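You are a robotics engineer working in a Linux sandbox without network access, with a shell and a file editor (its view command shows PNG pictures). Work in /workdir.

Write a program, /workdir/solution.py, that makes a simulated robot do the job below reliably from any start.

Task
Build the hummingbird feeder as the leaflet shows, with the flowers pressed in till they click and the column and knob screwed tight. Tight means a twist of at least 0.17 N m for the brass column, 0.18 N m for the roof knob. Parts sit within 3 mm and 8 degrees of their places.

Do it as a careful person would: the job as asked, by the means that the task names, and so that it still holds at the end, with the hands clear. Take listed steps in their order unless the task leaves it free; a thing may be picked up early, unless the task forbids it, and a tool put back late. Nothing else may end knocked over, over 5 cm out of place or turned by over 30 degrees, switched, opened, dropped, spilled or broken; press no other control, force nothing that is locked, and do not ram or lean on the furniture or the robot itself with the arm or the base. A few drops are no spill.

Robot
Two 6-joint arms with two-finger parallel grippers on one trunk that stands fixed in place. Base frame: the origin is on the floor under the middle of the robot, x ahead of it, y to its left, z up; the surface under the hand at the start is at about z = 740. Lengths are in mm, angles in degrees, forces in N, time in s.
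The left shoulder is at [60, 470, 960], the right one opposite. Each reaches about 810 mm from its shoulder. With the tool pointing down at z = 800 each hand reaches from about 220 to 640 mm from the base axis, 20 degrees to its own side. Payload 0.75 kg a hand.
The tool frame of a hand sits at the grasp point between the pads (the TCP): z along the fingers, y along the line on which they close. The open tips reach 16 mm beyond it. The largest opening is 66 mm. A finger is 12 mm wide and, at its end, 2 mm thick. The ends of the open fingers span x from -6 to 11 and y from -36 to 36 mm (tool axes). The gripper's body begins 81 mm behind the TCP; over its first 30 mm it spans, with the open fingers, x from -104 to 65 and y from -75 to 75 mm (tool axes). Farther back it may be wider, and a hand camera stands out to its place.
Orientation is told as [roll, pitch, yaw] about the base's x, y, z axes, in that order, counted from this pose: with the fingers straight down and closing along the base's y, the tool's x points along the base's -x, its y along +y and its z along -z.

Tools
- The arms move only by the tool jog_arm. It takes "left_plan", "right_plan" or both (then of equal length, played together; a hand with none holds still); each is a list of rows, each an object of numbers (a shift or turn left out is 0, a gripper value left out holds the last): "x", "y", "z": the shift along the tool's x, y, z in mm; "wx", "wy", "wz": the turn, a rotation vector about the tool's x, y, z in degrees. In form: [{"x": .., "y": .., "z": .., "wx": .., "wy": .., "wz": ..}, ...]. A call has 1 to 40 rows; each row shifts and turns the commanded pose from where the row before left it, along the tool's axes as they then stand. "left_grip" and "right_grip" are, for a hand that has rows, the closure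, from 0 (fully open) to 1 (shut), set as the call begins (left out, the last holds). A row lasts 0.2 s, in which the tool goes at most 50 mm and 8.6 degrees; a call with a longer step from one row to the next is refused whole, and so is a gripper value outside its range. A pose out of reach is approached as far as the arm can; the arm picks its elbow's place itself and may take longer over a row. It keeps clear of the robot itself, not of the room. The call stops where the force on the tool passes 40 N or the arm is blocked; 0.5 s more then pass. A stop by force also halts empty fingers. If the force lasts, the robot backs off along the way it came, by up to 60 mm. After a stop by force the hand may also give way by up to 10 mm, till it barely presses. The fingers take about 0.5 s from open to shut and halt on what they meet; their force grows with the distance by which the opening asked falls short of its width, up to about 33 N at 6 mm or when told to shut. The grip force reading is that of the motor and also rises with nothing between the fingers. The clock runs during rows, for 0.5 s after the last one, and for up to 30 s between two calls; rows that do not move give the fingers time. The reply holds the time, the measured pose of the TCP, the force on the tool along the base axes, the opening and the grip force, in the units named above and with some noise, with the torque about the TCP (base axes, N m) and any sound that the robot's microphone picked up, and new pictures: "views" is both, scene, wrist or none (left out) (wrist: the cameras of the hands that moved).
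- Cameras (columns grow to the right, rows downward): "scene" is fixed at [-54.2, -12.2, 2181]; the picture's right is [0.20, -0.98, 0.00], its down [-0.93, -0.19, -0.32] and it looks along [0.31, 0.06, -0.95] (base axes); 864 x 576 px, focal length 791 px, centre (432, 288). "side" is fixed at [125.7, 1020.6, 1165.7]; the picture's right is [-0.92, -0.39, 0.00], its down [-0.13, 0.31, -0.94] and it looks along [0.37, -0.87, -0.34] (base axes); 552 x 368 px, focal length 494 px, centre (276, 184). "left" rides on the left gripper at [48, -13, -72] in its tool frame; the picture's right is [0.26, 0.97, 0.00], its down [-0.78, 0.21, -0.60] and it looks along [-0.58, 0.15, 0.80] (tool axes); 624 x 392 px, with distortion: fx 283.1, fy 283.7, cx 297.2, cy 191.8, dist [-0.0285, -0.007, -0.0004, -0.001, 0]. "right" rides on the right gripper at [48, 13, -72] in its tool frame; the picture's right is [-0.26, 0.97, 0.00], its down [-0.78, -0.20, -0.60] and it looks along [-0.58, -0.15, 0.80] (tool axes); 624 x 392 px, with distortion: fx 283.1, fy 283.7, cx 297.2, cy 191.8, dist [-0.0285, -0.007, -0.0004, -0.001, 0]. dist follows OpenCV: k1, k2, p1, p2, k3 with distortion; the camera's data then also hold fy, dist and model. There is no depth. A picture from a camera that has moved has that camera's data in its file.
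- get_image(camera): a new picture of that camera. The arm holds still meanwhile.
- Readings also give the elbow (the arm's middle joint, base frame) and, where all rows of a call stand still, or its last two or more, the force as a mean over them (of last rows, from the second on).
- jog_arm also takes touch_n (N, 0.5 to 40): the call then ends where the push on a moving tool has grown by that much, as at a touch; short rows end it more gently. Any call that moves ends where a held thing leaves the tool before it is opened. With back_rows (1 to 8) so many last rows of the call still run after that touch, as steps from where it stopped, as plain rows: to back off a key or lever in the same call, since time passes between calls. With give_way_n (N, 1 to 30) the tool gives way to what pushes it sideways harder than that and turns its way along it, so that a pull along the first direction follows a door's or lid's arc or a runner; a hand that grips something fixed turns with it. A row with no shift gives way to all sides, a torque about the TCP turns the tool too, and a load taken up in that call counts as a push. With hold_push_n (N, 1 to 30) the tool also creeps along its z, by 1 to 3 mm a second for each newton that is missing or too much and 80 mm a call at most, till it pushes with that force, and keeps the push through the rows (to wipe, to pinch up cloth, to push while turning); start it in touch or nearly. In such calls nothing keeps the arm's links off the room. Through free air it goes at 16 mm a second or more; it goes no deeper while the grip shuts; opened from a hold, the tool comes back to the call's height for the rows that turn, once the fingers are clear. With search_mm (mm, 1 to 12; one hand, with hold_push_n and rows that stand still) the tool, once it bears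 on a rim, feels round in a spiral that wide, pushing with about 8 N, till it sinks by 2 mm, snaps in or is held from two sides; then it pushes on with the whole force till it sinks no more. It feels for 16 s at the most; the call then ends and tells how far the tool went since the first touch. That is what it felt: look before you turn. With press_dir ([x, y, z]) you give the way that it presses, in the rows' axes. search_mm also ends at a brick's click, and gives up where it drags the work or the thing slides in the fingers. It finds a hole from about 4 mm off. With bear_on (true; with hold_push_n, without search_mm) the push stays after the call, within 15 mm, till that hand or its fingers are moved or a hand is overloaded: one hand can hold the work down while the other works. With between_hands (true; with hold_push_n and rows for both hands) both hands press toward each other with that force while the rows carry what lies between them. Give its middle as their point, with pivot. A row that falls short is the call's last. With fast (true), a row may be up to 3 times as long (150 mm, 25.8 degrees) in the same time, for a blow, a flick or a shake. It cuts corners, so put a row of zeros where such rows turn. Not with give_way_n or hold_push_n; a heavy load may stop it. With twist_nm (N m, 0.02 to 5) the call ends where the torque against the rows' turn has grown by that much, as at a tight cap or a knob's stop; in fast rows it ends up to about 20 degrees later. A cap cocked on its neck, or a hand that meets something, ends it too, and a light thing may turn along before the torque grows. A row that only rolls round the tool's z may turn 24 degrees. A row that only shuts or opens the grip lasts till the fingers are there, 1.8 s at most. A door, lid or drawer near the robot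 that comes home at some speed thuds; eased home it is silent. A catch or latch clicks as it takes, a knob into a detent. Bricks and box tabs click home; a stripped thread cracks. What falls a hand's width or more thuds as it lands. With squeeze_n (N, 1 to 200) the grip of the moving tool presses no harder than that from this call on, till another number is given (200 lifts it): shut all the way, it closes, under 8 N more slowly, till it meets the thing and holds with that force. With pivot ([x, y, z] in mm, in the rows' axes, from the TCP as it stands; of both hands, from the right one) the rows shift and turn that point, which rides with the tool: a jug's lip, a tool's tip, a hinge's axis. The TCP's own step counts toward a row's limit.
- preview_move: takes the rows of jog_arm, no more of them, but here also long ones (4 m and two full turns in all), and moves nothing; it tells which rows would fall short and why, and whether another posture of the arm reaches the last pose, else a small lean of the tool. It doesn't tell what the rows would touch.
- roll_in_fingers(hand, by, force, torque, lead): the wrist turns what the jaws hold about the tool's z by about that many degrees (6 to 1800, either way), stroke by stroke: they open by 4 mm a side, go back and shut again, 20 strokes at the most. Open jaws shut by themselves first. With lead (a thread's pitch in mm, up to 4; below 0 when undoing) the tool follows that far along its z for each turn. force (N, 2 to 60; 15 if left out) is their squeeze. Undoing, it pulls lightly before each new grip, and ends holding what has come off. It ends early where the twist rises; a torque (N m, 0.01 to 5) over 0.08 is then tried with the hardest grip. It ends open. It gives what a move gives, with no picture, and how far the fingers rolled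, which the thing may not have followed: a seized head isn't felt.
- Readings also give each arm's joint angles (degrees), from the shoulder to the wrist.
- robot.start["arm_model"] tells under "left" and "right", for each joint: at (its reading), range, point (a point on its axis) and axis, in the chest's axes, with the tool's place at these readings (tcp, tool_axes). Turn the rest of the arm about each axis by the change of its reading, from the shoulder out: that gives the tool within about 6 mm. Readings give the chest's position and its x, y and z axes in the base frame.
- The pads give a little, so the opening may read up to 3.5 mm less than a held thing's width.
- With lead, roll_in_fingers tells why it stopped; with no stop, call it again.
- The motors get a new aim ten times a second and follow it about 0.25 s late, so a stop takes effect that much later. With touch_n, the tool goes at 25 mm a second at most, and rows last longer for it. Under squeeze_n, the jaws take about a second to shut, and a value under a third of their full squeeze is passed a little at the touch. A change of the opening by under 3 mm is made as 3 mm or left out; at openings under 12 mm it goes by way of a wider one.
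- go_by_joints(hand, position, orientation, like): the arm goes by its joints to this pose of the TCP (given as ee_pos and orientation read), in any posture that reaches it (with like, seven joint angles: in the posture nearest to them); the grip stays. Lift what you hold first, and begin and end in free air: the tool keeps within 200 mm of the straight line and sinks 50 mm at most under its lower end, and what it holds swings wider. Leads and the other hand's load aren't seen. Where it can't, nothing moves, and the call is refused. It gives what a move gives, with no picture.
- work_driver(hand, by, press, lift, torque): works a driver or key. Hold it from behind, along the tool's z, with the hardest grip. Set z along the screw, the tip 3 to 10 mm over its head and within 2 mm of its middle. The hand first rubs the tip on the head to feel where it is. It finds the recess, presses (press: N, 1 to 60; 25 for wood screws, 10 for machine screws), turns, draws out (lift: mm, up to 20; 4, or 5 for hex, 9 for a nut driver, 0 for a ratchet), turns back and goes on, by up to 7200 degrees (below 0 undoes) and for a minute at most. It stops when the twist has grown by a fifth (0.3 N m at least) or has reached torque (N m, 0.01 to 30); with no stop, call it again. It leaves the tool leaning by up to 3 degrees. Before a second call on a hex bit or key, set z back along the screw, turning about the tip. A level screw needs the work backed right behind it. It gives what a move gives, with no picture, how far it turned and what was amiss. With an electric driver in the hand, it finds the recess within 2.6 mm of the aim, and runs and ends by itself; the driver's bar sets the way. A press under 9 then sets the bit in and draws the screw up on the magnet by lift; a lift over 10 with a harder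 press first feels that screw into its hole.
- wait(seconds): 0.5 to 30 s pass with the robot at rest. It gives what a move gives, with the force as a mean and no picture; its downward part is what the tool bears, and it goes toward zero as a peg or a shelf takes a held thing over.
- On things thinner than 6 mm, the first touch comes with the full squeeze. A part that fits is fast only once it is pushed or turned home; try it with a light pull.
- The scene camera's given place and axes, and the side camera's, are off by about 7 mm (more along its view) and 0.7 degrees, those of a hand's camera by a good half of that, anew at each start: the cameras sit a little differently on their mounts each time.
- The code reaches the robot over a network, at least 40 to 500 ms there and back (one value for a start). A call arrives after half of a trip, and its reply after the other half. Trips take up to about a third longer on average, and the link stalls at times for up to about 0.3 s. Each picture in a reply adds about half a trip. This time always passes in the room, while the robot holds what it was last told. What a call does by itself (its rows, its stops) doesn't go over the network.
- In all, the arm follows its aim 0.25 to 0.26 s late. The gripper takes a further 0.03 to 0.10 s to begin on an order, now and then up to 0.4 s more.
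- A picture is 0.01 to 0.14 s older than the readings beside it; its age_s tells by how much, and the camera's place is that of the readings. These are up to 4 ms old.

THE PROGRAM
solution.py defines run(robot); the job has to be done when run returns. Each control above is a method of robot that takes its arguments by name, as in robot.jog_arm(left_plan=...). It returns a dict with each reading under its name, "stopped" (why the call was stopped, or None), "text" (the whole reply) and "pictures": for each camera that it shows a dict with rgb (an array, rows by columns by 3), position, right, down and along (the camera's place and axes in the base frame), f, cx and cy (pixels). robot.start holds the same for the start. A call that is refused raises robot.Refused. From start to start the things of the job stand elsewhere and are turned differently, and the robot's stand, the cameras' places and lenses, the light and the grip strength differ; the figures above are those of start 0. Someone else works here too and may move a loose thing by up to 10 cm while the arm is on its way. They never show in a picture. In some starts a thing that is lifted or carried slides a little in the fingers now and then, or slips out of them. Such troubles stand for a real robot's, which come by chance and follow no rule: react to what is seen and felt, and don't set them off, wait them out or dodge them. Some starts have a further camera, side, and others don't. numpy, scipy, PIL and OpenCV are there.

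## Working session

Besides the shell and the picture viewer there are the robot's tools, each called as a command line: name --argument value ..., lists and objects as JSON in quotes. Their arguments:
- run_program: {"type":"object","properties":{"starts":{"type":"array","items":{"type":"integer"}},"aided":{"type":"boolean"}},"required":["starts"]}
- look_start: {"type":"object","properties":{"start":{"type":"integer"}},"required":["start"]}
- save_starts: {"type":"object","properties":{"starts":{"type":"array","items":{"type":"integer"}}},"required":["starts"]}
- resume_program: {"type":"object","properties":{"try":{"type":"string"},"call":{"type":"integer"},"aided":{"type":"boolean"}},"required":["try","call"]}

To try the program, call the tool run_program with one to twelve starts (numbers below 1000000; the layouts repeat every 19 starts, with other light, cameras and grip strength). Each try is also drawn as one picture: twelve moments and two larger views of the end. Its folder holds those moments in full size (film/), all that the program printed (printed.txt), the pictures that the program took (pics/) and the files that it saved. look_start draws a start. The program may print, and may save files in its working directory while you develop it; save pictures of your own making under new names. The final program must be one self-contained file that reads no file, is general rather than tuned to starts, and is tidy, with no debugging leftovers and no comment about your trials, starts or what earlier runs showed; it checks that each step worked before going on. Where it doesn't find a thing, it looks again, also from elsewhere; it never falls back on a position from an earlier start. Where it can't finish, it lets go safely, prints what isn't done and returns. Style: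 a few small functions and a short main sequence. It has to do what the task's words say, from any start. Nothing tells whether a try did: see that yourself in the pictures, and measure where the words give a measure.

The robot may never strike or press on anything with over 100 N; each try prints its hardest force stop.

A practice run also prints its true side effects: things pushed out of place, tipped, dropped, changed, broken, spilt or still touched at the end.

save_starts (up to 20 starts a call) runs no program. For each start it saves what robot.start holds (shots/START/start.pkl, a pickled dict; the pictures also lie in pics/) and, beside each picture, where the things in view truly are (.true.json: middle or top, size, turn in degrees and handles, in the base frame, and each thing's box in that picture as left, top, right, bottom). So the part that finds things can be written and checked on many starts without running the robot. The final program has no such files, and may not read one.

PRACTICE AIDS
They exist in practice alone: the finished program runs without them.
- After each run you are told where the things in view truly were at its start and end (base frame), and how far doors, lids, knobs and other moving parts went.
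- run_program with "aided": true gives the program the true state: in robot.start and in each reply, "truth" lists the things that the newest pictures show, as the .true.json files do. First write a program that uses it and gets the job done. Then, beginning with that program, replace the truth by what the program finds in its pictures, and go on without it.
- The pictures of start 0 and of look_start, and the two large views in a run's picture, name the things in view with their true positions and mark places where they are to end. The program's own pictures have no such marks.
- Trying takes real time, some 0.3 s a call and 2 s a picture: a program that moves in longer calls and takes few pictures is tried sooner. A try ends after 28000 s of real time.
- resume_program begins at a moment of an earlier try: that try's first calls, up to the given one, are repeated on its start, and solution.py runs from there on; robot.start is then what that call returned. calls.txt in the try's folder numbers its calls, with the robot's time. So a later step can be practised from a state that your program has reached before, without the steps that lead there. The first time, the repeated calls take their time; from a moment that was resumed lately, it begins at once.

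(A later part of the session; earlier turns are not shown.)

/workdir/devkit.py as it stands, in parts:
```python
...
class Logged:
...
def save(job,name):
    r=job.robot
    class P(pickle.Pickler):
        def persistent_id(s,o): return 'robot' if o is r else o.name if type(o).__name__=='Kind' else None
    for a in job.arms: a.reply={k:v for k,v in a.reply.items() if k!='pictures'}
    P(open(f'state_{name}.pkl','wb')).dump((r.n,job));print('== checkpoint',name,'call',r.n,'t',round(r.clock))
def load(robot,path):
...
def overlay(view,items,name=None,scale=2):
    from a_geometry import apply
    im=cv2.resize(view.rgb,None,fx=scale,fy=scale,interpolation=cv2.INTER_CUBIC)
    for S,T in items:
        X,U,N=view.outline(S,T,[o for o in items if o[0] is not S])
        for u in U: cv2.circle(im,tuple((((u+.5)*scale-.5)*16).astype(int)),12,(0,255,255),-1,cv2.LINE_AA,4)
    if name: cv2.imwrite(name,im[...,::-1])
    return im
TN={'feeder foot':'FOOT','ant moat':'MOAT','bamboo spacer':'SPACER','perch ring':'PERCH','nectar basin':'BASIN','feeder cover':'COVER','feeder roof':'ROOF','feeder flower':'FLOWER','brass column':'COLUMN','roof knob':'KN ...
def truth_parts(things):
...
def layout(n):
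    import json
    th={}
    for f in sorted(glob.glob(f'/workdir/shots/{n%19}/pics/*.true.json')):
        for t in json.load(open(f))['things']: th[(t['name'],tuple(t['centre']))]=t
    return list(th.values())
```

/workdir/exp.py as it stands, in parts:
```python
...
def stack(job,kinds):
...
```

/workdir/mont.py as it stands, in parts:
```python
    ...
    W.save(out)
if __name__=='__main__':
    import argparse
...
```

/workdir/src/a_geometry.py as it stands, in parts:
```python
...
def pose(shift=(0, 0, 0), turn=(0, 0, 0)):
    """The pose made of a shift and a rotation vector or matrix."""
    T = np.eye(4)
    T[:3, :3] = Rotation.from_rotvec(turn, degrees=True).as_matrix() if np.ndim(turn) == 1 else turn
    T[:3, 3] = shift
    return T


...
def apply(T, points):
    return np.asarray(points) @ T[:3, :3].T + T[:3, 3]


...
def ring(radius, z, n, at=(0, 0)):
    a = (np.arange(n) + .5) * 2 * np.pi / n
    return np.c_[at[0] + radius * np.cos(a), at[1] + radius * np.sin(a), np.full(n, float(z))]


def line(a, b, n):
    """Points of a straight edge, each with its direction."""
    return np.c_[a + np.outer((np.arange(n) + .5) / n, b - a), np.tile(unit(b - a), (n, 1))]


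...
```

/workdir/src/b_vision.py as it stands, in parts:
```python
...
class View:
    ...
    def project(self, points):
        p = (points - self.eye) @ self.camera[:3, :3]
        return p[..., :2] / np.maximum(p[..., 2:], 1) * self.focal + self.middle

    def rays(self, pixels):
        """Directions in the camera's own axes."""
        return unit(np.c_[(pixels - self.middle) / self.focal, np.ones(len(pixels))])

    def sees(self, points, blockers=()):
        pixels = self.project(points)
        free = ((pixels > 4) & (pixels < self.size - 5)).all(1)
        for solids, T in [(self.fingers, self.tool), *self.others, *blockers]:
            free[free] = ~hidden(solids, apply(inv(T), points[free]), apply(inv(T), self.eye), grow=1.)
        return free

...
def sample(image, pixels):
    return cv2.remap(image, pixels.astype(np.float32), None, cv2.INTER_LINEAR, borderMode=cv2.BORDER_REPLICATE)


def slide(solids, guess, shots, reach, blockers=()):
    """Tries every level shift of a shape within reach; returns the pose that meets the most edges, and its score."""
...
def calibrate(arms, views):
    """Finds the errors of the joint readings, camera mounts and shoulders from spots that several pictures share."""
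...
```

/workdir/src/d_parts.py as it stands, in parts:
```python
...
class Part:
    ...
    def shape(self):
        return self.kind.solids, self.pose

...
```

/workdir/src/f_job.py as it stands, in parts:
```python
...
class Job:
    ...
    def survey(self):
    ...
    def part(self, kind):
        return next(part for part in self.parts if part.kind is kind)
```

```bash
cd /workdir; cat > t3.py <<'E'
from devkit import *
short={'feeder foot':'FOOT','ant moat':'moat','bamboo spacer':'sp','perch ring':'per','nectar basin':'bas','feeder cover':'cov','feeder roof':'roof','feeder flower':'f','brass column':'COL','roof knob':'KNOB'}
ims=[]
for n in range(19):
    th=layout(n)
    im=np.full((230,600,3),255,np.uint8)
    P=lambda x,y:(int(300-y/2),int((680-x)/2))
    for s,c in((470,(255,200,200)),(-470,(200,200,255))):
        cv2.circle(im,P(60,s),270,c,1);cv2.circle(im,P(60,s),336,c,1)
    for t in th:
        x,y,z=t['centre'];nm=short.get(t['name'])
        a=t['size'];
        if nm in('COL',) or (nm=='f' and t['tilt']>20):
            d=np.array([np.cos(np.radians(t['yaw'])),np.sin(np.radians(t['yaw']))])*a[2]/2
            cv2.line(im,P(x-d[0],y-d[1]),P(x+d[0],y+d[1]),(0,140,200),6)
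        elif nm:
            cv2.circle(im,P(x,y),int(a[0]/4),{'FOOT':(0,160,0),'KNOB':(0,0,255),'f':(0,200,220)}.get(nm,(120,120,120)),-1 if nm in('FOOT','KNOB','f') else 1)
            if nm not in('f','KNOB','FOOT'):cv2.putText(im,nm,(P(x,y)[0]-12,P(x,y)[1]+3),0,.35,(0,0,0))
        else:
            r=cv2.boxPoints(((x,y),(a[0],a[1]),t['yaw']));cv2.polylines(im,[np.array([P(*p) for p in r])],True,(200,0,200))
    cv2.putText(im,str(n),(3,15),0,.6,(0,0,0));cv2.rectangle(im,(0,0),(599,229),(0,0,0));ims.append(im)
ims+= [np.full((230,600,3),255,np.uint8)]*2
cv2.imwrite('v/m.png',np.vstack([np.hstack(ims[i:i+3]) for i in range(0,21,3)]))
print(sorted({t['name'] for n in range(19) for t in layout(n)}))
E
python3 t3.py
```

```text
['ant moat', 'bamboo spacer', 'brass column', 'crab trap leaflet', 'feeder cover', 'feeder flower', 'feeder foot', 'feeder roof', 'hummingbird feeder leaflet', 'little crank', 'nectar basin', 'perch ring', 'roof knob', 'shaft cap', 'steel thumb nut']
```

View /workdir/v/m.png

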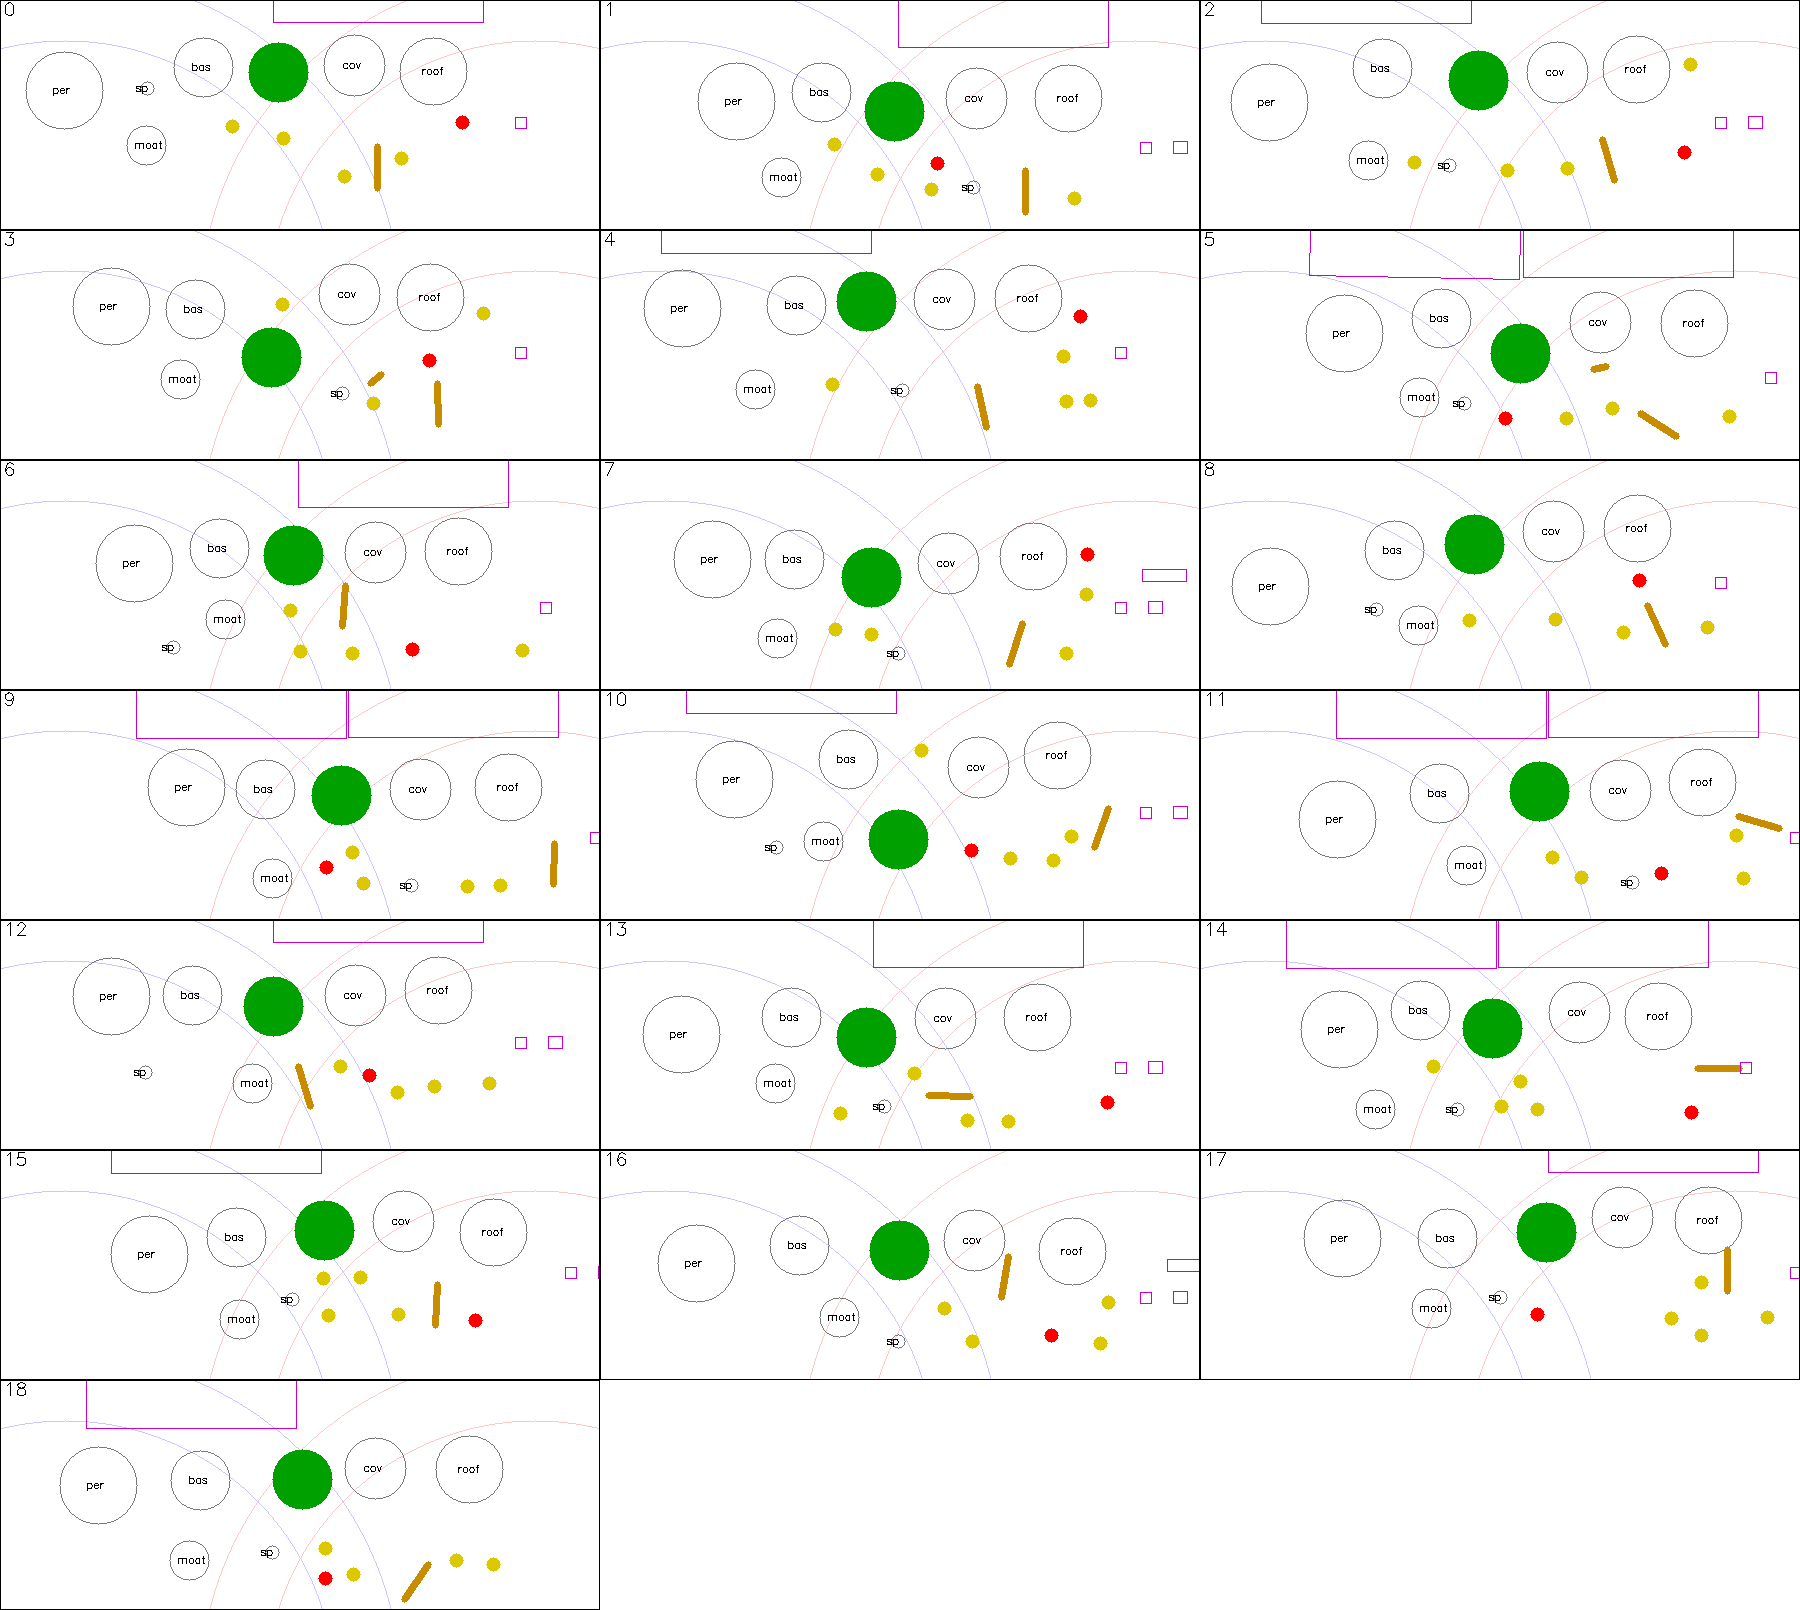

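```bash
cd /workdir; cat runs/024_start7/printed.txt | cut -c1-400 | tail -32; cat > t3.py <<'E'
from exp import *
job=load(None,'runs/024_start7/state_survey.pkl')
col=job.part(COLUMN);print(col.pose);print([t for t in layout(7) if 'column' in t['name']])
ims=[]
for v in job.views:
    u=v.project(col.pose[:3,3][None])[0]
    if 60<u[0]<560 and 60<u[1]<330:
        im=overlay(v,[col.shape()],scale=3);x,y=(u*3).astype(int);ims.append(im[y-180:y+180,x-180:x+180])
cv2.imwrite('v/m.png',np.hstack(ims[:4])[...,::-1])
E
python3 t3.py
```

```text
  1473
  782
  0.107
  [-1.35  0.38 -0.4   3.7   0.38  0.28  5.77 -0.38 -0.82 -0.18 -0.03 -0.13  0.33  0.83 -3.44]
  [-1.23  0.5  -0.16  3.3   0.98 -0.91  1.8  -2.23  5.7   0.13 -0.03  0.43 -0.33 -0.83  3.44]
cal True
  foot [-2.4  0.5 -2.2] 0.63  ant moat [-1.2  0.3 -2.3] 0.68  spacer [-2.3  1.4 -0.3] 0.8  perch ring [ 0.1  0.  -4.1] 0.76  basin [-1.8  0.3 -1.8] 0.74  cover [-3.4 -0.4 -1.4] 0.81  roof [-3.9 -0.3 -1. ] 0.74  flower [-3.9 -0.3  0.7] 0.63  flower [-1.4  1.   0.7] 0.68  flower [-4.8  0.7  2.4] 0.66  flower [-2.1  1.   0.9] 0.68  column [-0.5 -3.2  0.7] 0.32  knob [-4.4 -1.1 -0.6] 0.72
== checkpoint survey call 38 t 108
  plan foot left [ 0.  0. 25.] [-52.  34.  77.  18.  52. -55.] [-48.  25.  92.  -1.  37.  -6.]
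  refit [ 6.81 -4.49] -0.0 0.2
== checkpoint foot call 57 t 146
  plan column right [ 3.  5. 60.] [ 59.  26. 131. -70.  30. -46.] [ 42.  48.  57.  60.  61. -91.]
  seen [ 0.05  0.08  0.18 -0.12  0.14 -0.02] 0.24
the column is not where it was
  relocated [ 348.31 -245.78  753.  ] [-0.96  0.27  0.01] 0.3
  plan column right [ 2.  5. 60.] [ 60.  26. 130. -68.  31. -47.] [ 42.  48.  57.  60.  61. -91.]
  seen [ 0.47  0.3   0.4   0.84 -0.76  0.02] 0.3
the column is not where it was
  relocated [ 349.49 -247.31  753.  ] [-0.97  0.26 -0.02] 0.31
  plan column right [ 3.  5. 60.] [ 60.  26. 131. -72.  31. -42.] [ 42.  48.  57.  60.  61. -91.]
  seen [-0.33 -0.06  1.49 -0.8   1.03 -0.03] 0.25
the column is not where it was
  relocated [ 365.42 -261.89  753.  ] [-0.96  0.29  0.01] 0.26
Traceback (most recent call last):
  File "solution.py", line 8, in run
    arm,goal=fetch(job,col,turned(foot.pose@lift(STUD),0),20,arms=[Rt],best=60)
    ^^^^^^^^
TypeError: cannot unpack non-iterable NoneType object
[[  -0.18   -0.17   -0.97  351.71]
 [  -0.69   -0.68    0.25 -247.5 ]
 [  -0.71    0.71    0.    752.74]
 [   0.      0.      0.      1.  ]]
[{'name': 'brass column', 'centre': [312.0, -232.0, 752.0], 'size': [25.0, 25.0, 84.0], 'yaw': 163.0, 'tilt': 90, 'foot_top_z': [737.0, 767.0], 'box': [337, 164, 359, 179]}]
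```

View /workdir/v/m.png

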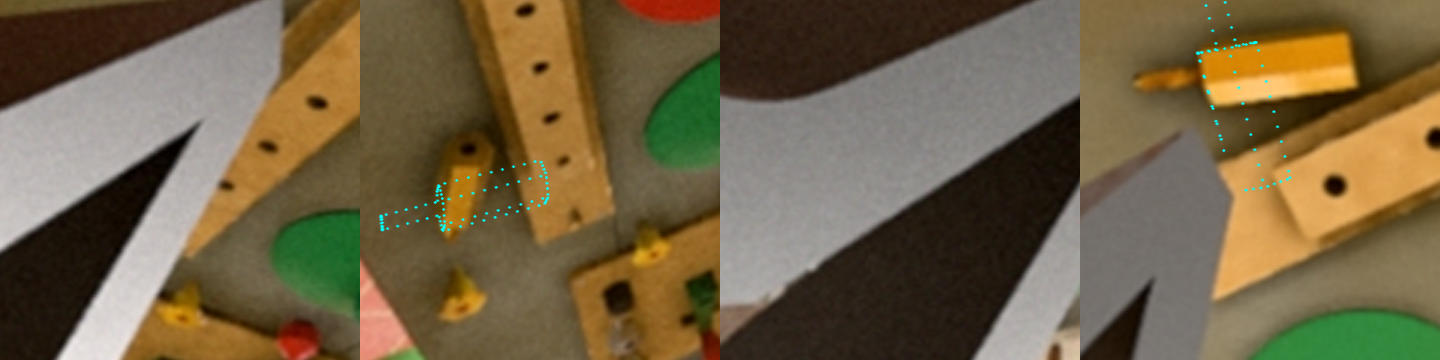

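```bash
cd /workdir; cat > t3.py <<'E'
from devkit import *
for n in range(19):
    print(n,[(t['name'].split()[-1],t['centre'][:2],round(t['centre'][2]-(t['size'][2]/2 if t['tilt']<20 else 12)-740),t['tilt']) for t in layout(n) if t['name'] in TN and (t['tilt']>2 or abs(t['centre'][2]-t['size'][2]/2-740)>2)])
E
python3 t3.py
cat > solution.py <<'E'
import sys
sys.path.insert(0,'/workdir')
from exp import *
def run(robot):
    R=Logged(robot);job=Job(R);job.views=job.survey();ok=calibrate(job.arms,job.views);job.floor=CRUISE;job.ok=ok
    save(job,'survey')
E
sed -i "s/    print('calibration', len(pairs), len(good), len(used), np.median(np.abs(gaps)).round(3).*/    print('calibration', len(pairs), len(good), len(used), np.median(np.abs(gaps)).round(3))  # DEV/" src/b_vision.py
```

```text
0 [('column', [346.0, -154.0], -1, 93), ('knob', [436.0, -325.0], 8, 0)]
1 [('column', [297.0, -251.0], -1, 93)]
2 [('column', [360.0, -217.0], 0, 91)]
3 [('flower', [382.0, -152.0], -3, 65), ('column', [332.0, -276.0], -1, 93), ('knob', [419.0, -258.0], 8, 0)]
4 [('flower', [428.0, -327.0], 8, 0), ('column', [326.0, -164.0], -1, 93)]
5 [('flower', [404.0, -200.0], -3, 65), ('column', [290.0, -317.0], -1, 93)]
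6 [('column', [388.0, -88.0], -1, 93)]
7 [('column', [312.0, -232.0], 0, 90)]
8 [('column', [350.0, -313.0], -1, 93), ('knob', [440.0, -278.0], 8, 0)]
9 [('column', [332.0, -508.0], -1, 93)]
10 [('column', [404.0, -403.0], -1, 93)]
11 [('flower', [389.0, -472.0], 8, 0), ('column', [415.0, -518.0], -1, 93)]
12 [('column', [347.0, -9.0], -1, 93)]
13 [('column', [328.0, -99.0], -1, 93)]
14 [('column', [384.0, -436.0], 5, 83)]
15 [('column', [370.0, -273.0], -1, 93)]
16 [('column', [426.0, -210.0], -1, 93)]
17 [('flower', [416.0, -403.0], 8, 0), ('column', [440.0, -455.0], 7, 86)]
18 [('column', [276.0, -233.0], -1, 93)]
```

run_program --starts '[3,5,6,11,14,16,17]' --aided true

```text
start 3: the program ran to its end; ended at 107 s after 38 calls; force stops 0; side effects: none; picture: runs/025_start3/film.png
truly, at the start (base frame, mm): feeder foot middle [425.0, 57.0, 824.0], turned -87.0 degrees; ant moat middle [381.0, 239.0, 757.0], turned -67.0 degrees; bamboo spacer middle [353.0, -84.0, 757.0], turned 77.0 degrees; perch ring middle [528.0, 377.0, 750.0], turned -90.0 degrees; nectar basin middle [522.0, 209.0, 754.0], turned -83.0 degrees; feeder cover middle [552.0, -99.0, 750.0], turned -88.0 degrees; feeder roof middle [546.0, -260.0, 757.0], turned -87.0 degrees; feeder flower middle [513.0, -367.0, 753.0], turned 158.0 degrees; feeder flower middle [334.0, -147.0, 753.0], turned -100.0 degrees; feeder flower middle [532.0, 35.0, 753.0], turned 90.0 degrees; feeder flower middle [382.0, -152.0, 749.0], turned -48.0 degrees; brass column middle [332.0, -276.0, 751.0], turned -179.0 degrees; roof knob middle [419.0, -258.0, 763.0], turned -79.0 degrees; shaft cap middle [435.0, -441.0, 758.0], turned -90.0 degrees
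truly, at the end (base frame, mm): feeder foot middle [425.0, 57.0, 824.0], turned -87.0 degrees; ant moat middle [381.0, 239.0, 757.0], turned -67.0 degrees; bamboo spacer middle [353.0, -84.0, 757.0], turned 77.0 degrees; perch ring middle [528.0, 377.0, 750.0], turned -90.0 degrees; nectar basin middle [522.0, 209.0, 754.0], turned -83.0 degrees; feeder cover middle [552.0, -99.0, 750.0], turned -88.0 degrees; feeder roof middle [546.0, -260.0, 757.0], turned -87.0 degrees; feeder flower middle [513.0, -367.0, 753.0], turned 158.0 degrees; feeder flower middle [334.0, -147.0, 753.0], turned -100.0 degrees; feeder flower middle [532.0, 35.0, 753.0], turned 90.0 degrees; feeder flower middle [382.0, -152.0, 749.0], turned -48.0 degrees; brass column middle [332.0, -276.0, 751.0], turned -179.0 degrees; roof knob middle [419.0, -258.0, 763.0], turned -79.0 degrees; steel thumb nut middle [435.0, -511.0, 757.0], turned -90.0 degrees; steel thumb nut middle [435.0, -581.0, 757.0], turned -90.0 degrees; shaft cap middle [435.0, -441.0, 758.0], turned -90.0 degrees
calibration 3371 1353 691 0.126
== checkpoint survey call 38 t 107

start 5: the program ran to its end; ended at 118 s after 38 calls; force stops 0; side effects: none; picture: runs/025_start5/film.png
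truly, at the start (base frame, mm): feeder foot middle [434.0, -41.0, 824.0], turned -100.0 degrees; ant moat middle [346.0, 162.0, 757.0], turned -179.0 degrees; bamboo spacer middle [334.0, 71.0, 757.0], turned 30.0 degrees; perch ring middle [473.0, 312.0, 750.0], turned -101.0 degrees; nectar basin middle [503.0, 118.0, 754.0], turned -90.0 degrees; feeder cover middle [495.0, -200.0, 750.0], turned -90.0 degrees; feeder roof middle [493.0, -388.0, 757.0], turned -96.0 degrees; feeder flower middle [324.0, -224.0, 753.0], turned 29.0 degrees; feeder flower middle [303.0, -132.0, 753.0], turned -54.0 degrees; feeder flower middle [307.0, -458.0, 753.0], turned 178.0 degrees; feeder flower middle [404.0, -200.0, 749.0], turned 104.0 degrees; brass column middle [290.0, -317.0, 751.0], turned 58.0 degrees; roof knob middle [304.0, -10.0, 755.0], turned -173.0 degrees; hummingbird feeder leaflet middle [681.0, 170.0, 873.0], turned -91.0 degrees; crab trap leaflet middle [681.0, -257.0, 873.0], turned 90.0 degrees; shaft cap middle [385.0, -541.0, 758.0], turned -90.0 degrees
truly, at the end (base frame, mm): feeder foot middle [434.0, -41.0, 824.0], turned -100.0 degrees; ant moat middle [346.0, 162.0, 757.0], turned -179.0 degrees; bamboo spacer middle [334.0, 71.0, 757.0], turned 30.0 degrees; perch ring middle [473.0, 312.0, 750.0], turned -101.0 degrees; nectar basin middle [503.0, 118.0, 754.0], turned -90.0 degrees; feeder cover middle [495.0, -200.0, 750.0], turned -90.0 degrees; feeder roof middle [493.0, -388.0, 757.0], turned -96.0 degrees; feeder flower middle [324.0, -224.0, 753.0], turned 29.0 degrees; feeder flower middle [303.0, -132.0, 753.0], turned -54.0 degrees; feeder flower middle [307.0, -458.0, 753.0], turned 178.0 degrees; feeder flower middle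 [404.0, -200.0, 749.0], turned 104.0 degrees; brass column middle [290.0, -317.0, 751.0], turned 58.0 degrees; roof knob middle [304.0, -10.0, 755.0], turned -173.0 degrees; shaft cap middle [385.0, -541.0, 758.0], turned -90.0 degrees; steel thumb nut middle [385.0, -611.0, 757.0], turned -90.0 degrees; little crank middle [450.0, -629.0, 781.0], turned -90.0 degrees
calibration 3367 1470 786 0.129
== checkpoint survey call 38 t 118

start 6: the program ran to its end; ended at 130 s after 38 calls; force stops 0; side effects: none; picture: runs/025_start6/film.png
truly, at the start (base frame, mm): feeder foot middle [489.0, 13.0, 824.0], turned -95.0 degrees; ant moat middle [361.0, 149.0, 757.0], turned -160.0 degrees; bamboo spacer middle [305.0, 253.0, 757.0], turned 72.0 degrees; perch ring middle [473.0, 331.0, 750.0], turned -91.0 degrees; nectar basin middle [504.0, 161.0, 754.0], turned -92.0 degrees; feeder cover middle [495.0, -150.0, 750.0], turned -90.0 degrees; feeder roof middle [498.0, -317.0, 757.0], turned -90.0 degrees; feeder flower middle [300.0, -444.0, 753.0], turned -31.0 degrees; feeder flower middle [379.0, 19.0, 753.0], turned 26.0 degrees; feeder flower middle [297.0, -1.0, 753.0], turned 113.0 degrees; feeder flower middle [294.0, -104.0, 753.0], turned 155.0 degrees; brass column middle [388.0, -88.0, 751.0], turned -5.0 degrees; roof knob middle [301.0, -225.0, 755.0], turned -31.0 degrees; crab trap leaflet middle [681.0, -207.0, 873.0], turned 90.0 degrees; shaft cap middle [385.0, -491.0, 758.0], turned -90.0 degrees
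truly, at the end (base frame, mm): feeder foot middle [489.0, 13.0, 824.0], turned -95.0 degrees; ant moat middle [361.0, 149.0, 757.0], turned -160.0 degrees; bamboo spacer middle [305.0, 253.0, 757.0], turned 72.0 degrees; perch ring middle [473.0, 331.0, 750.0], turned -91.0 degrees; nectar basin middle [504.0, 161.0, 754.0], turned -92.0 degrees; feeder cover middle [495.0, -150.0, 750.0], turned -90.0 degrees; feeder roof middle [498.0, -317.0, 757.0], turned -90.0 degrees; feeder flower middle [300.0, -444.0, 753.0], turned -31.0 degrees; feeder flower middle [379.0, 19.0, 753.0], turned 26.0 degrees; feeder flower middle [297.0, -1.0, 753.0], turned 113.0 degrees; feeder flower middle [294.0, -104.0, 753.0], turned 155.0 degrees; brass column middle [388.0, -88.0, 751.0], turned -5.0 degrees; roof knob middle [301.0, -225.0, 755.0], turned -31.0 degrees; shaft cap middle [385.0, -491.0, 758.0], turned -90.0 degrees; steel thumb nut middle [385.0, -561.0, 757.0], turned -90.0 degrees; little crank middle [450.0, -579.0, 781.0], turned -90.0 degrees
calibration 3798 1470 840 0.121
== checkpoint survey call 38 t 128

start 11: the program ran to its end; ended at 111 s after 38 calls; force stops 0; side effects: none; picture: runs/025_start11/film.png
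truly, at the start (base frame, mm): feeder foot middle [478.0, -79.0, 824.0], turned -68.0 degrees; ant moat middle [330.0, 67.0, 757.0], turned -163.0 degrees; bamboo spacer middle [296.0, -264.0, 757.0], turned 80.0 degrees; perch ring middle [422.0, 325.0, 750.0], turned -36.0 degrees; nectar basin middle [474.0, 122.0, 754.0], turned 171.0 degrees; feeder cover middle [480.0, -240.0, 750.0], turned -89.0 degrees; feeder roof middle [496.0, -405.0, 757.0], turned -88.0 degrees; feeder flower middle [389.0, -472.0, 761.0], turned 139.0 degrees; feeder flower middle [345.0, -104.0, 753.0], turned 13.0 degrees; feeder flower middle [306.0, -162.0, 753.0], turned 38.0 degrees; feeder flower middle [303.0, -486.0, 753.0], turned 27.0 degrees; brass column middle [415.0, -518.0, 751.0], turned 73.0 degrees; roof knob middle [313.0, -322.0, 755.0], turned -179.0 degrees; hummingbird feeder leaflet middle [679.0, 117.0, 873.0], turned -90.0 degrees; shaft cap middle [385.0, -591.0, 758.0], turned -90.0 degrees; crab trap leaflet middle [681.0, -307.0, 873.0], turned 90.0 degrees
truly, at the end (base frame, mm): feeder foot middle [478.0, -79.0, 824.0], turned -68.0 degrees; ant moat middle [330.0, 67.0, 757.0], turned -163.0 degrees; bamboo spacer middle [296.0, -264.0, 757.0], turned 80.0 degrees; perch ring middle [422.0, 325.0, 750.0], turned -36.0 degrees; nectar basin middle [474.0, 122.0, 754.0], turned 171.0 degrees; feeder cover middle [480.0, -240.0, 750.0], turned -89.0 degrees; feeder roof middle [496.0, -405.0, 757.0], turned -88.0 degrees; feeder flower middle [389.0, -472.0, 761.0], turned 139.0 degrees; feeder flower middle [345.0, -104.0, 753.0], turned 13.0 degrees; feeder flower middle [306.0, -162.0, 753.0], turned 38.0 degrees; feeder flower middle [303.0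, -486.0, 753.0], turned 27.0 degrees; brass column middle [415.0, -518.0, 751.0], turned 73.0 degrees; roof knob middle [313.0, -322.0, 755.0], turned -179.0 degrees; shaft cap middle [385.0, -591.0, 758.0], turned -90.0 degrees; steel thumb nut middle [385.0, -661.0, 757.0], turned -90.0 degrees; little crank middle [450.0, -679.0, 781.0], turned -90.0 degrees
calibration 3421 1323 709 0.1
== checkpoint survey call 38 t 111

start 14: the program ran to its end; ended at 115 s after 38 calls; force stops 0; side effects: none; picture: runs/025_start14/film.png
truly, at the start (base frame, mm): feeder foot middle [463.0, 15.0, 824.0], turned -84.0 degrees; ant moat middle [301.0, 249.0, 757.0], turned -141.0 degrees; bamboo spacer middle [302.0, 86.0, 757.0], turned 85.0 degrees; perch ring middle [461.0, 322.0, 750.0], turned -96.0 degrees; nectar basin middle [500.0, 159.0, 754.0], turned -90.0 degrees; feeder cover middle [495.0, -159.0, 750.0], turned -100.0 degrees; feeder roof middle [488.0, -317.0, 757.0], turned -90.0 degrees; feeder flower middle [388.0, 133.0, 753.0], turned 148.0 degrees; feeder flower middle [308.0, -2.0, 753.0], turned -108.0 degrees; feeder flower middle [357.0, -40.0, 753.0], turned 173.0 degrees; feeder flower middle [301.0, -74.0, 753.0], turned -50.0 degrees; brass column middle [384.0, -436.0, 757.0], turned 90.0 degrees; roof knob middle [296.0, -382.0, 755.0], turned -106.0 degrees; shaft cap middle [385.0, -491.0, 758.0], turned -90.0 degrees; hummingbird feeder leaflet middle [679.0, 217.0, 873.0], turned -90.0 degrees; crab trap leaflet middle [681.0, -207.0, 873.0], turned 90.0 degrees
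truly, at the end (base frame, mm): feeder foot middle [463.0, 15.0, 824.0], turned -84.0 degrees; ant moat middle [301.0, 249.0, 757.0], turned -141.0 degrees; bamboo spacer middle [302.0, 86.0, 757.0], turned 85.0 degrees; perch ring middle [461.0, 322.0, 750.0], turned -96.0 degrees; nectar basin middle [500.0, 159.0, 754.0], turned -90.0 degrees; feeder cover middle [495.0, -159.0, 750.0], turned -100.0 degrees; feeder roof middle [488.0, -317.0, 757.0], turned -90.0 degrees; feeder flower middle [388.0, 133.0, 753.0], turned 148.0 degrees; feeder flower middle [308.0, -2.0, 753.0], turned -108.0 degrees; feeder flower middle [357.0, -40.0, 753.0], turned 173.0 degrees; feeder flower middle [301.0, -74.0, 753.0], turned -50.0 degrees; brass column middle [384.0, -436.0, 757.0], turned 90.0 degrees; roof knob middle [296.0, -382.0, 755.0], turned -106.0 degrees; shaft cap middle [385.0, -491.0, 758.0], turned -90.0 degrees; steel thumb nut middle [385.0, -561.0, 757.0], turned -90.0 degrees; little crank middle [450.0, -579.0, 781.0], turned -90.0 degrees
calibration 2612 1048 541 0.121
== checkpoint survey call 38 t 114

start 16: the program ran to its end; ended at 106 s after 38 calls; force stops 0; side effects: none; picture: runs/025_start16/film.png
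truly, at the start (base frame, mm): feeder foot middle [479.0, 1.0, 824.0], turned -78.0 degrees; ant moat middle [345.0, 121.0, 757.0], turned -2.0 degrees; bamboo spacer middle [297.0, 4.0, 757.0], turned -56.0 degrees; perch ring middle [454.0, 407.0, 750.0], turned 89.0 degrees; nectar basin middle [490.0, 202.0, 754.0], turned -100.0 degrees; feeder cover middle [500.0, -148.0, 750.0], turned -90.0 degrees; feeder roof middle [478.0, -344.0, 757.0], turned -2.0 degrees; feeder flower middle [297.0, -144.0, 753.0], turned -113.0 degrees; feeder flower middle [363.0, -88.0, 753.0], turned 20.0 degrees; feeder flower middle [293.0, -401.0, 753.0], turned -27.0 degrees; feeder flower middle [375.0, -416.0, 753.0], turned 1.0 degrees; brass column middle [426.0, -210.0, 751.0], turned -10.0 degrees; roof knob middle [309.0, -303.0, 755.0], turned 121.0 degrees; shaft cap middle [385.0, -491.0, 758.0], turned -90.0 degrees; steel thumb nut middle [385.0, -561.0, 757.0], turned -90.0 degrees; little crank middle [450.0, -579.0, 781.0], turned -90.0 degrees
truly, at the end (base frame, mm): feeder foot middle [479.0, 1.0, 824.0], turned -78.0 degrees; ant moat middle [345.0, 121.0, 757.0], turned -2.0 degrees; bamboo spacer middle [297.0, 4.0, 757.0], turned -56.0 degrees; perch ring middle [454.0, 407.0, 750.0], turned 89.0 degrees; nectar basin middle [490.0, 202.0, 754.0], turned -100.0 degrees; feeder cover middle [500.0, -148.0, 750.0], turned -90.0 degrees; feeder roof middle [478.0, -344.0, 757.0], turned -2.0 degrees; feeder flower middle [297.0, -144.0, 753.0], turned -113.0 degrees; feeder flower middle [363.0, -88.0, 753.0], turned 20.0 degrees; feeder flower middle [293.0, -401.0, 753.0], turned -27.0 degrees; feeder flower middle [375.0, -416.0, 753.0], turned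 1.0 degrees; brass column middle [426.0, -210.0, 751.0], turned -10.0 degrees; roof knob middle [309.0, -303.0, 755.0], turned 121.0 degrees; shaft cap middle [385.0, -491.0, 758.0], turned -90.0 degrees; steel thumb nut middle [385.0, -561.0, 757.0], turned -90.0 degrees; little crank middle [450.0, -579.0, 781.0], turned -90.0 degrees
calibration 2695 916 410 0.141
== checkpoint survey call 38 t 106

start 17: the program ran to its end; ended at 106 s after 38 calls; force stops 0; side effects: none; picture: runs/025_start17/film.png
truly, at the start (base frame, mm): feeder foot middle [516.0, -93.0, 824.0], turned -94.0 degrees; ant moat middle [363.0, 138.0, 757.0], turned -20.0 degrees; bamboo spacer middle [386.0, -1.0, 757.0], turned -64.0 degrees; perch ring middle [503.0, 316.0, 750.0], turned 169.0 degrees; nectar basin middle [504.0, 106.0, 754.0], turned -82.0 degrees; feeder cover middle [546.0, -244.0, 750.0], turned -84.0 degrees; feeder roof middle [539.0, -417.0, 757.0], turned -90.0 degrees; feeder flower middle [343.0, -342.0, 753.0], turned -79.0 degrees; feeder flower middle [345.0, -535.0, 753.0], turned -20.0 degrees; feeder flower middle [309.0, -402.0, 753.0], turned 99.0 degrees; feeder flower middle [416.0, -403.0, 761.0], turned -52.0 degrees; brass column middle [440.0, -455.0, 759.0], turned 0.0 degrees; roof knob middle [351.0, -75.0, 755.0], turned 138.0 degrees; shaft cap middle [435.0, -591.0, 758.0], turned -90.0 degrees; crab trap leaflet middle [731.0, -307.0, 873.0], turned 90.0 degrees; steel thumb nut middle [435.0, -661.0, 757.0], turned -90.0 degrees
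truly, at the end (base frame, mm): feeder foot middle [516.0, -93.0, 824.0], turned -94.0 degrees; ant moat middle [363.0, 138.0, 757.0], turned -20.0 degrees; bamboo spacer middle [386.0, -1.0, 757.0], turned -64.0 degrees; perch ring middle [503.0, 316.0, 750.0], turned 169.0 degrees; nectar basin middle [504.0, 106.0, 754.0], turned -82.0 degrees; feeder cover middle [546.0, -244.0, 750.0], turned -84.0 degrees; feeder roof middle [539.0, -417.0, 757.0], turned -90.0 degrees; feeder flower middle [343.0, -342.0, 753.0], turned -79.0 degrees; feeder flower middle [345.0, -535.0, 753.0], turned -20.0 degrees; feeder flower middle [309.0, -402.0, 753.0], turned 99.0 degrees; feeder flower middle [416.0, -403.0, 761.0], turned -52.0 degrees; brass column middle [440.0, -455.0, 759.0], turned 0.0 degrees; roof knob middle [351.0, -75.0, 755.0], turned 138.0 degrees; shaft cap middle [435.0, -591.0, 758.0], turned -90.0 degrees; steel thumb nut middle [435.0, -661.0, 757.0], turned -90.0 degrees; little crank middle [500.0, -679.0, 781.0], turned -90.0 degrees
calibration 2748 1092 502 0.116
== checkpoint survey call 38 t 106
```

```bash
cd /workdir; cat > sw.py <<'E'
from exp import *
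PATHS={0:'runs/008_start0',7:'runs/024_start7',**{n:f'runs/025_start{n}' for n in(3,5,6,11,14,16,17)}}
def J(n): return load(None,PATHS[n]+'/state_survey.pkl')
CELL=2.0
XS,YS=np.arange(230,640,CELL),np.arange(-640,600,CELL)
def clear(v):
    px=np.stack(np.meshgrid(np.arange(0,v.size[0],4.),np.arange(0,v.size[1],4.)),-1)
    P=apply(v.camera,250*v.rays(px.reshape(-1,2)))
    return cv2.erode(cv2.resize(v.sees(P).reshape(px.shape[:2]).astype(np.uint8),v.size.tolist(),interpolation=0),np.ones((9,9)))
def warp(v,im,h):
    K=np.r_[np.c_[np.diag(v.focal),v.middle],[UP]]
    H=K@inv(v.camera)[:3]@np.array([[0,CELL,XS[0]],[CELL,0,YS[0]],[0,0,TABLE+h],[0,0,1]])
    return cv2.warpPerspective(im,H,(len(YS),len(XS)),flags=cv2.INTER_LINEAR|cv2.WARP_INVERSE_MAP)
grid=np.stack(np.meshgrid(XS,YS,indexing='ij'),-1)
def near(v,h): return (np.hypot(*(grid-v.eye[:2]).transpose(2,0,1))<1.6*(v.eye[2]-TABLE-h))
if __name__=='__main__':
    ims=[]
    for n in PATHS:
        job=J(n);S=0;N=0
        for v in job.views:
            w=warp(v,clear(v),12)*near(v,12);S=S+warp(v,v.rgb,12)*w[...,None].astype(float);N=N+w
        im=(S/np.maximum(N,1)[...,None]).astype(np.uint8)[::-1,::-1,::-1].copy();cv2.putText(im,str(n),(3,15),0,.6,(255,255,255));ims.append(im)
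    cv2.imwrite('v/m.png',np.vstack([np.hstack(ims[i:i+3]) for i in range(0,9,3)]))
E
python3 sw.py
```

```text
(no output)
```

View /workdir/v/m.png

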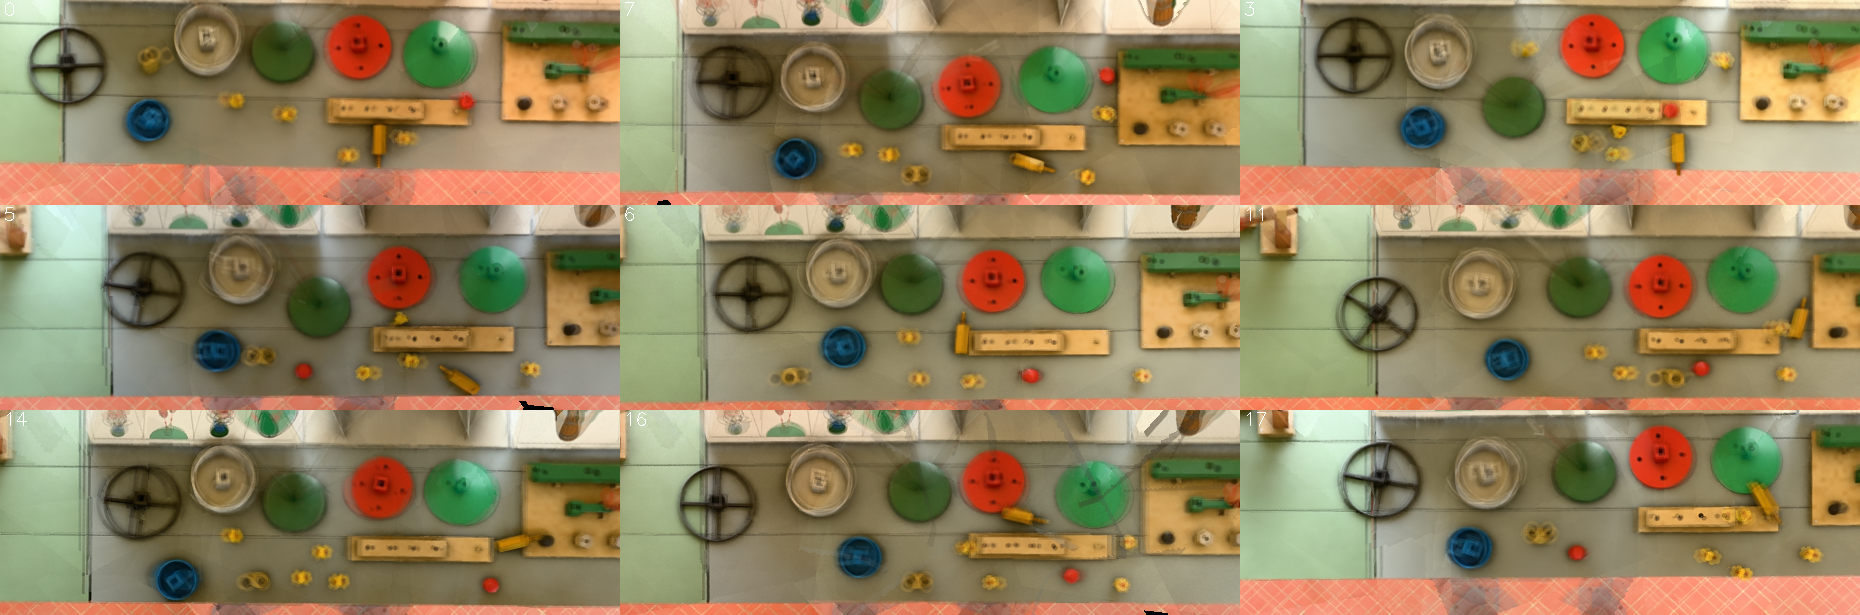

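```bash
cd /workdir; cat > t3.py <<'E'
from sw import *
import collections
D=collections.defaultdict(list)
for n in PATHS:
    job=J(n);th=layout(n)
    for t in th:
        nm=TN.get(t['name'])
        if not nm or (t['tilt']>20 and nm!='COLUMN'): continue
        r,z={'FOOT':(40,11.5),'MOAT':(25,4),'SPACER':(0,25),'PERCH':(75,3),'BASIN':(35,4),'COVER':(28,5),'ROOF':(40,12),'FLOWER':(6,24),'COLUMN':(4,14),'KNOB':(6,20)}[nm]
        z0=t['centre'][2]-(t['size'][2]/2 if t['tilt']<20 else 12)
        P=pose([*t['centre'][:2],z0]);import d_parts as DP
        if nm!='COLUMN': P,s=slide(getattr(DP,nm).solids,P,[(v,HERE) for v in job.views],12)
        X=apply(P,ring(r,z,16))
        for v in job.views:
            ok=v.sees(X)&(norm((X-v.eye)[:,:2],axis=1)<1.3*(v.eye[2]-TABLE))
            if ok.sum()>8: D[nm].append(np.median(sample(v.rgb,v.project(X[ok])[None])[0],0))
    for nm,X in (('mat',np.c_[np.full(60,400.),np.linspace(-400,300,60),np.full(60,740.)]),):
        for v in job.views:
            ok=v.sees(X)&(norm((X-v.eye)[:,:2],axis=1)<1.3*(v.eye[2]-TABLE))
            if ok.sum()>8: D[nm].append(np.median(sample(v.rgb,v.project(X[ok])[None])[0],0))
    cap=[t for t in th if t['name']=='shaft cap']
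    if cap:
        X=apply(pose([cap[0]['centre'][0]+45,cap[0]['centre'][1],750]),ring(10,0,16))
        for v in job.views:
            ok=v.sees(X)
            if ok.sum()>8: D['wood'].append(np.median(sample(v.rgb,v.project(X[ok])[None])[0],0))
im=np.full((700,900,3),128,np.uint8)
for k,c in D.items():
    c=np.array(c,float);ch=(c+3)/(c+3).sum(1,keepdims=True)
    print(k,len(c),np.median(c,0),'chroma',np.median(ch,0),ch.std(0),'bright',np.percentile(c.sum(1),[2,50,98]).round())
    for a,b in zip(ch,c): cv2.circle(im,(int(a[0]*1000),int(700-a[1]*1000)),2,b[::-1].tolist(),-1)
    m=np.median(ch,0);cv2.putText(im,k,(int(m[0]*1000),int(700-m[1]*1000)),0,.4,(255,255,255))
cv2.imwrite('v/m.png',im)
E
python3 t3.py
```

```text
FOOT 47 [58.  81.5 29. ] chroma [0.34 0.47 0.18] [0.02 0.02 0.02] bright [128. 165. 249.]
MOAT 43 [14.5 42.5 54.5] chroma [0.13 0.38 0.49] [0.03 0.01 0.03] bright [ 74. 112. 214.]
SPACER 46 [49.  29.5  1.5] chroma [0.56 0.36 0.09] [0.05 0.04 0.05] bright [  8.  78. 417.]
PERCH 31 [39.5 32.  11.5] chroma [0.47 0.37 0.15] [0.03 0.01 0.03] bright [ 61.  84. 136.]
BASIN 42 [152.25 127.    78.25] chroma [0.43 0.35 0.22] [0.01 0.   0.01] bright [291. 364. 437.]
COVER 42 [186.   43.5   9. ] chroma [0.76 0.19 0.05] [0.02 0.01 0.02] bright [187. 237. 308.]
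ROOF 30 [ 48.25 132.25  63.  ] chroma [0.21 0.54 0.26] [0.02 0.01 0.02] bright [194. 244. 313.]
FLOWER 172 [237.   174.    41.25] chroma [0.52 0.39 0.09] [0.03 0.02 0.05] bright [358. 458. 566.]
COLUMN 45 [190.5 125.    4. ] chroma [0.58 0.38 0.02] [0.04 0.01 0.05] bright [206. 322. 581.]
KNOB 44 [206.25  47.5   24.  ] chroma [0.73 0.18 0.09] [0.06 0.03 0.03] bright [194. 278. 367.]
mat 110 [125. 114.  79.] chroma [0.39 0.36 0.25] [0.05 0.01 0.05] bright [159. 316. 492.]
wood 55 [215. 161.  87.] chroma [0.46 0.35 0.19] [0.02 0.01 0.02] bright [305. 456. 596.]
```

View /workdir/v/m.png

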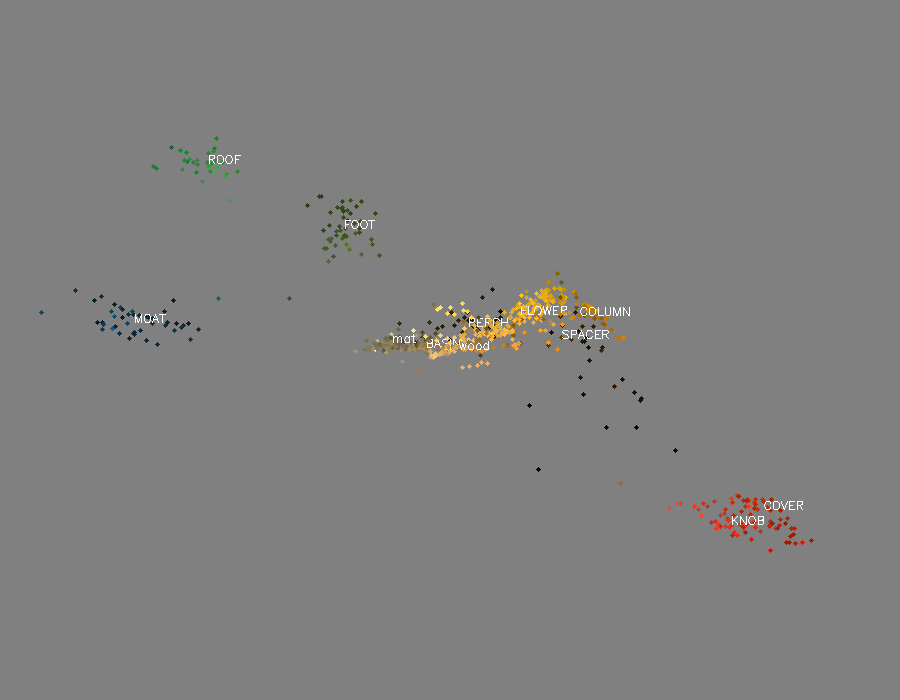

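```bash
cd /workdir; cat > t3.py <<'E'
from sw import *
import time
from scipy.ndimage import maximum_filter1d
HS=np.arange(-9,100,3.)
def cloud(job):
    views=job.views;masks=[clear(v) for v in views];A=[];NN=[]
    for h in HS:
        N=S=Q=0
        for v,m in zip(views,masks):
            w=(warp(v,m,h)*near(v,h)).astype(np.float32)
            t=warp(v,v.tone,h);g=np.dstack([cv2.Sobel(t,-1,1,0),cv2.Sobel(t,-1,0,1)])/8
            e=cv2.blur((g*g).sum(2),(3,3))
            u=g*(w/np.sqrt(e+9))[...,None]
            N=N+w;S=S+u;Q=Q+(u*u).sum(2)
        A.append(cv2.blur(((S*S).sum(2)-Q)/np.maximum(N*(N-1),8),(3,3)));NN.append(N)
    return np.array(A,np.float32),np.array(NN,np.float32)
for n in PATHS:
    t=time.time();A,N=cloud(J(n));np.savez(f'/tmp/A{n}.npz',A=A,N=N);print(n,time.time()-t)
E
python3 t3.py; cat > t4.py <<'E'
from sw import *
from scipy.ndimage import maximum_filter1d,maximum_filter
HS=np.arange(-9,100,3.)
ims=[]
cm=lambda a,hi:cv2.applyColorMap(np.clip(a/hi*255,0,255).astype(np.uint8),cv2.COLORMAP_TURBO)
for n in PATHS:
    A=np.load(f'/tmp/A{n}.npz')['A']
    ok=(A>.42)&(A>=maximum_filter1d(A,13,0))
    ok&=A>.8*maximum_filter(A,(15,7,7))
    H=(ok*HS[:,None,None]).max(0)
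    im=(cm(H,80)*(H>4)[...,None]).astype(np.uint8)[::-1,::-1].copy();cv2.putText(im,str(n),(3,15),0,.6,(255,255,255));ims.append(im)
cv2.imwrite('v/m.png',np.vstack([np.hstack(ims[i:i+3]) for i in range(0,9,3)]))
E
python3 t4.py
```

```text
0 12.52547836303711
7 10.728285789489746
3 12.953613996505737
5 11.285897254943848
6 12.814785718917847
11 14.236398935317993
14 13.561578273773193
16 11.952874660491943
17 12.946463584899902
```

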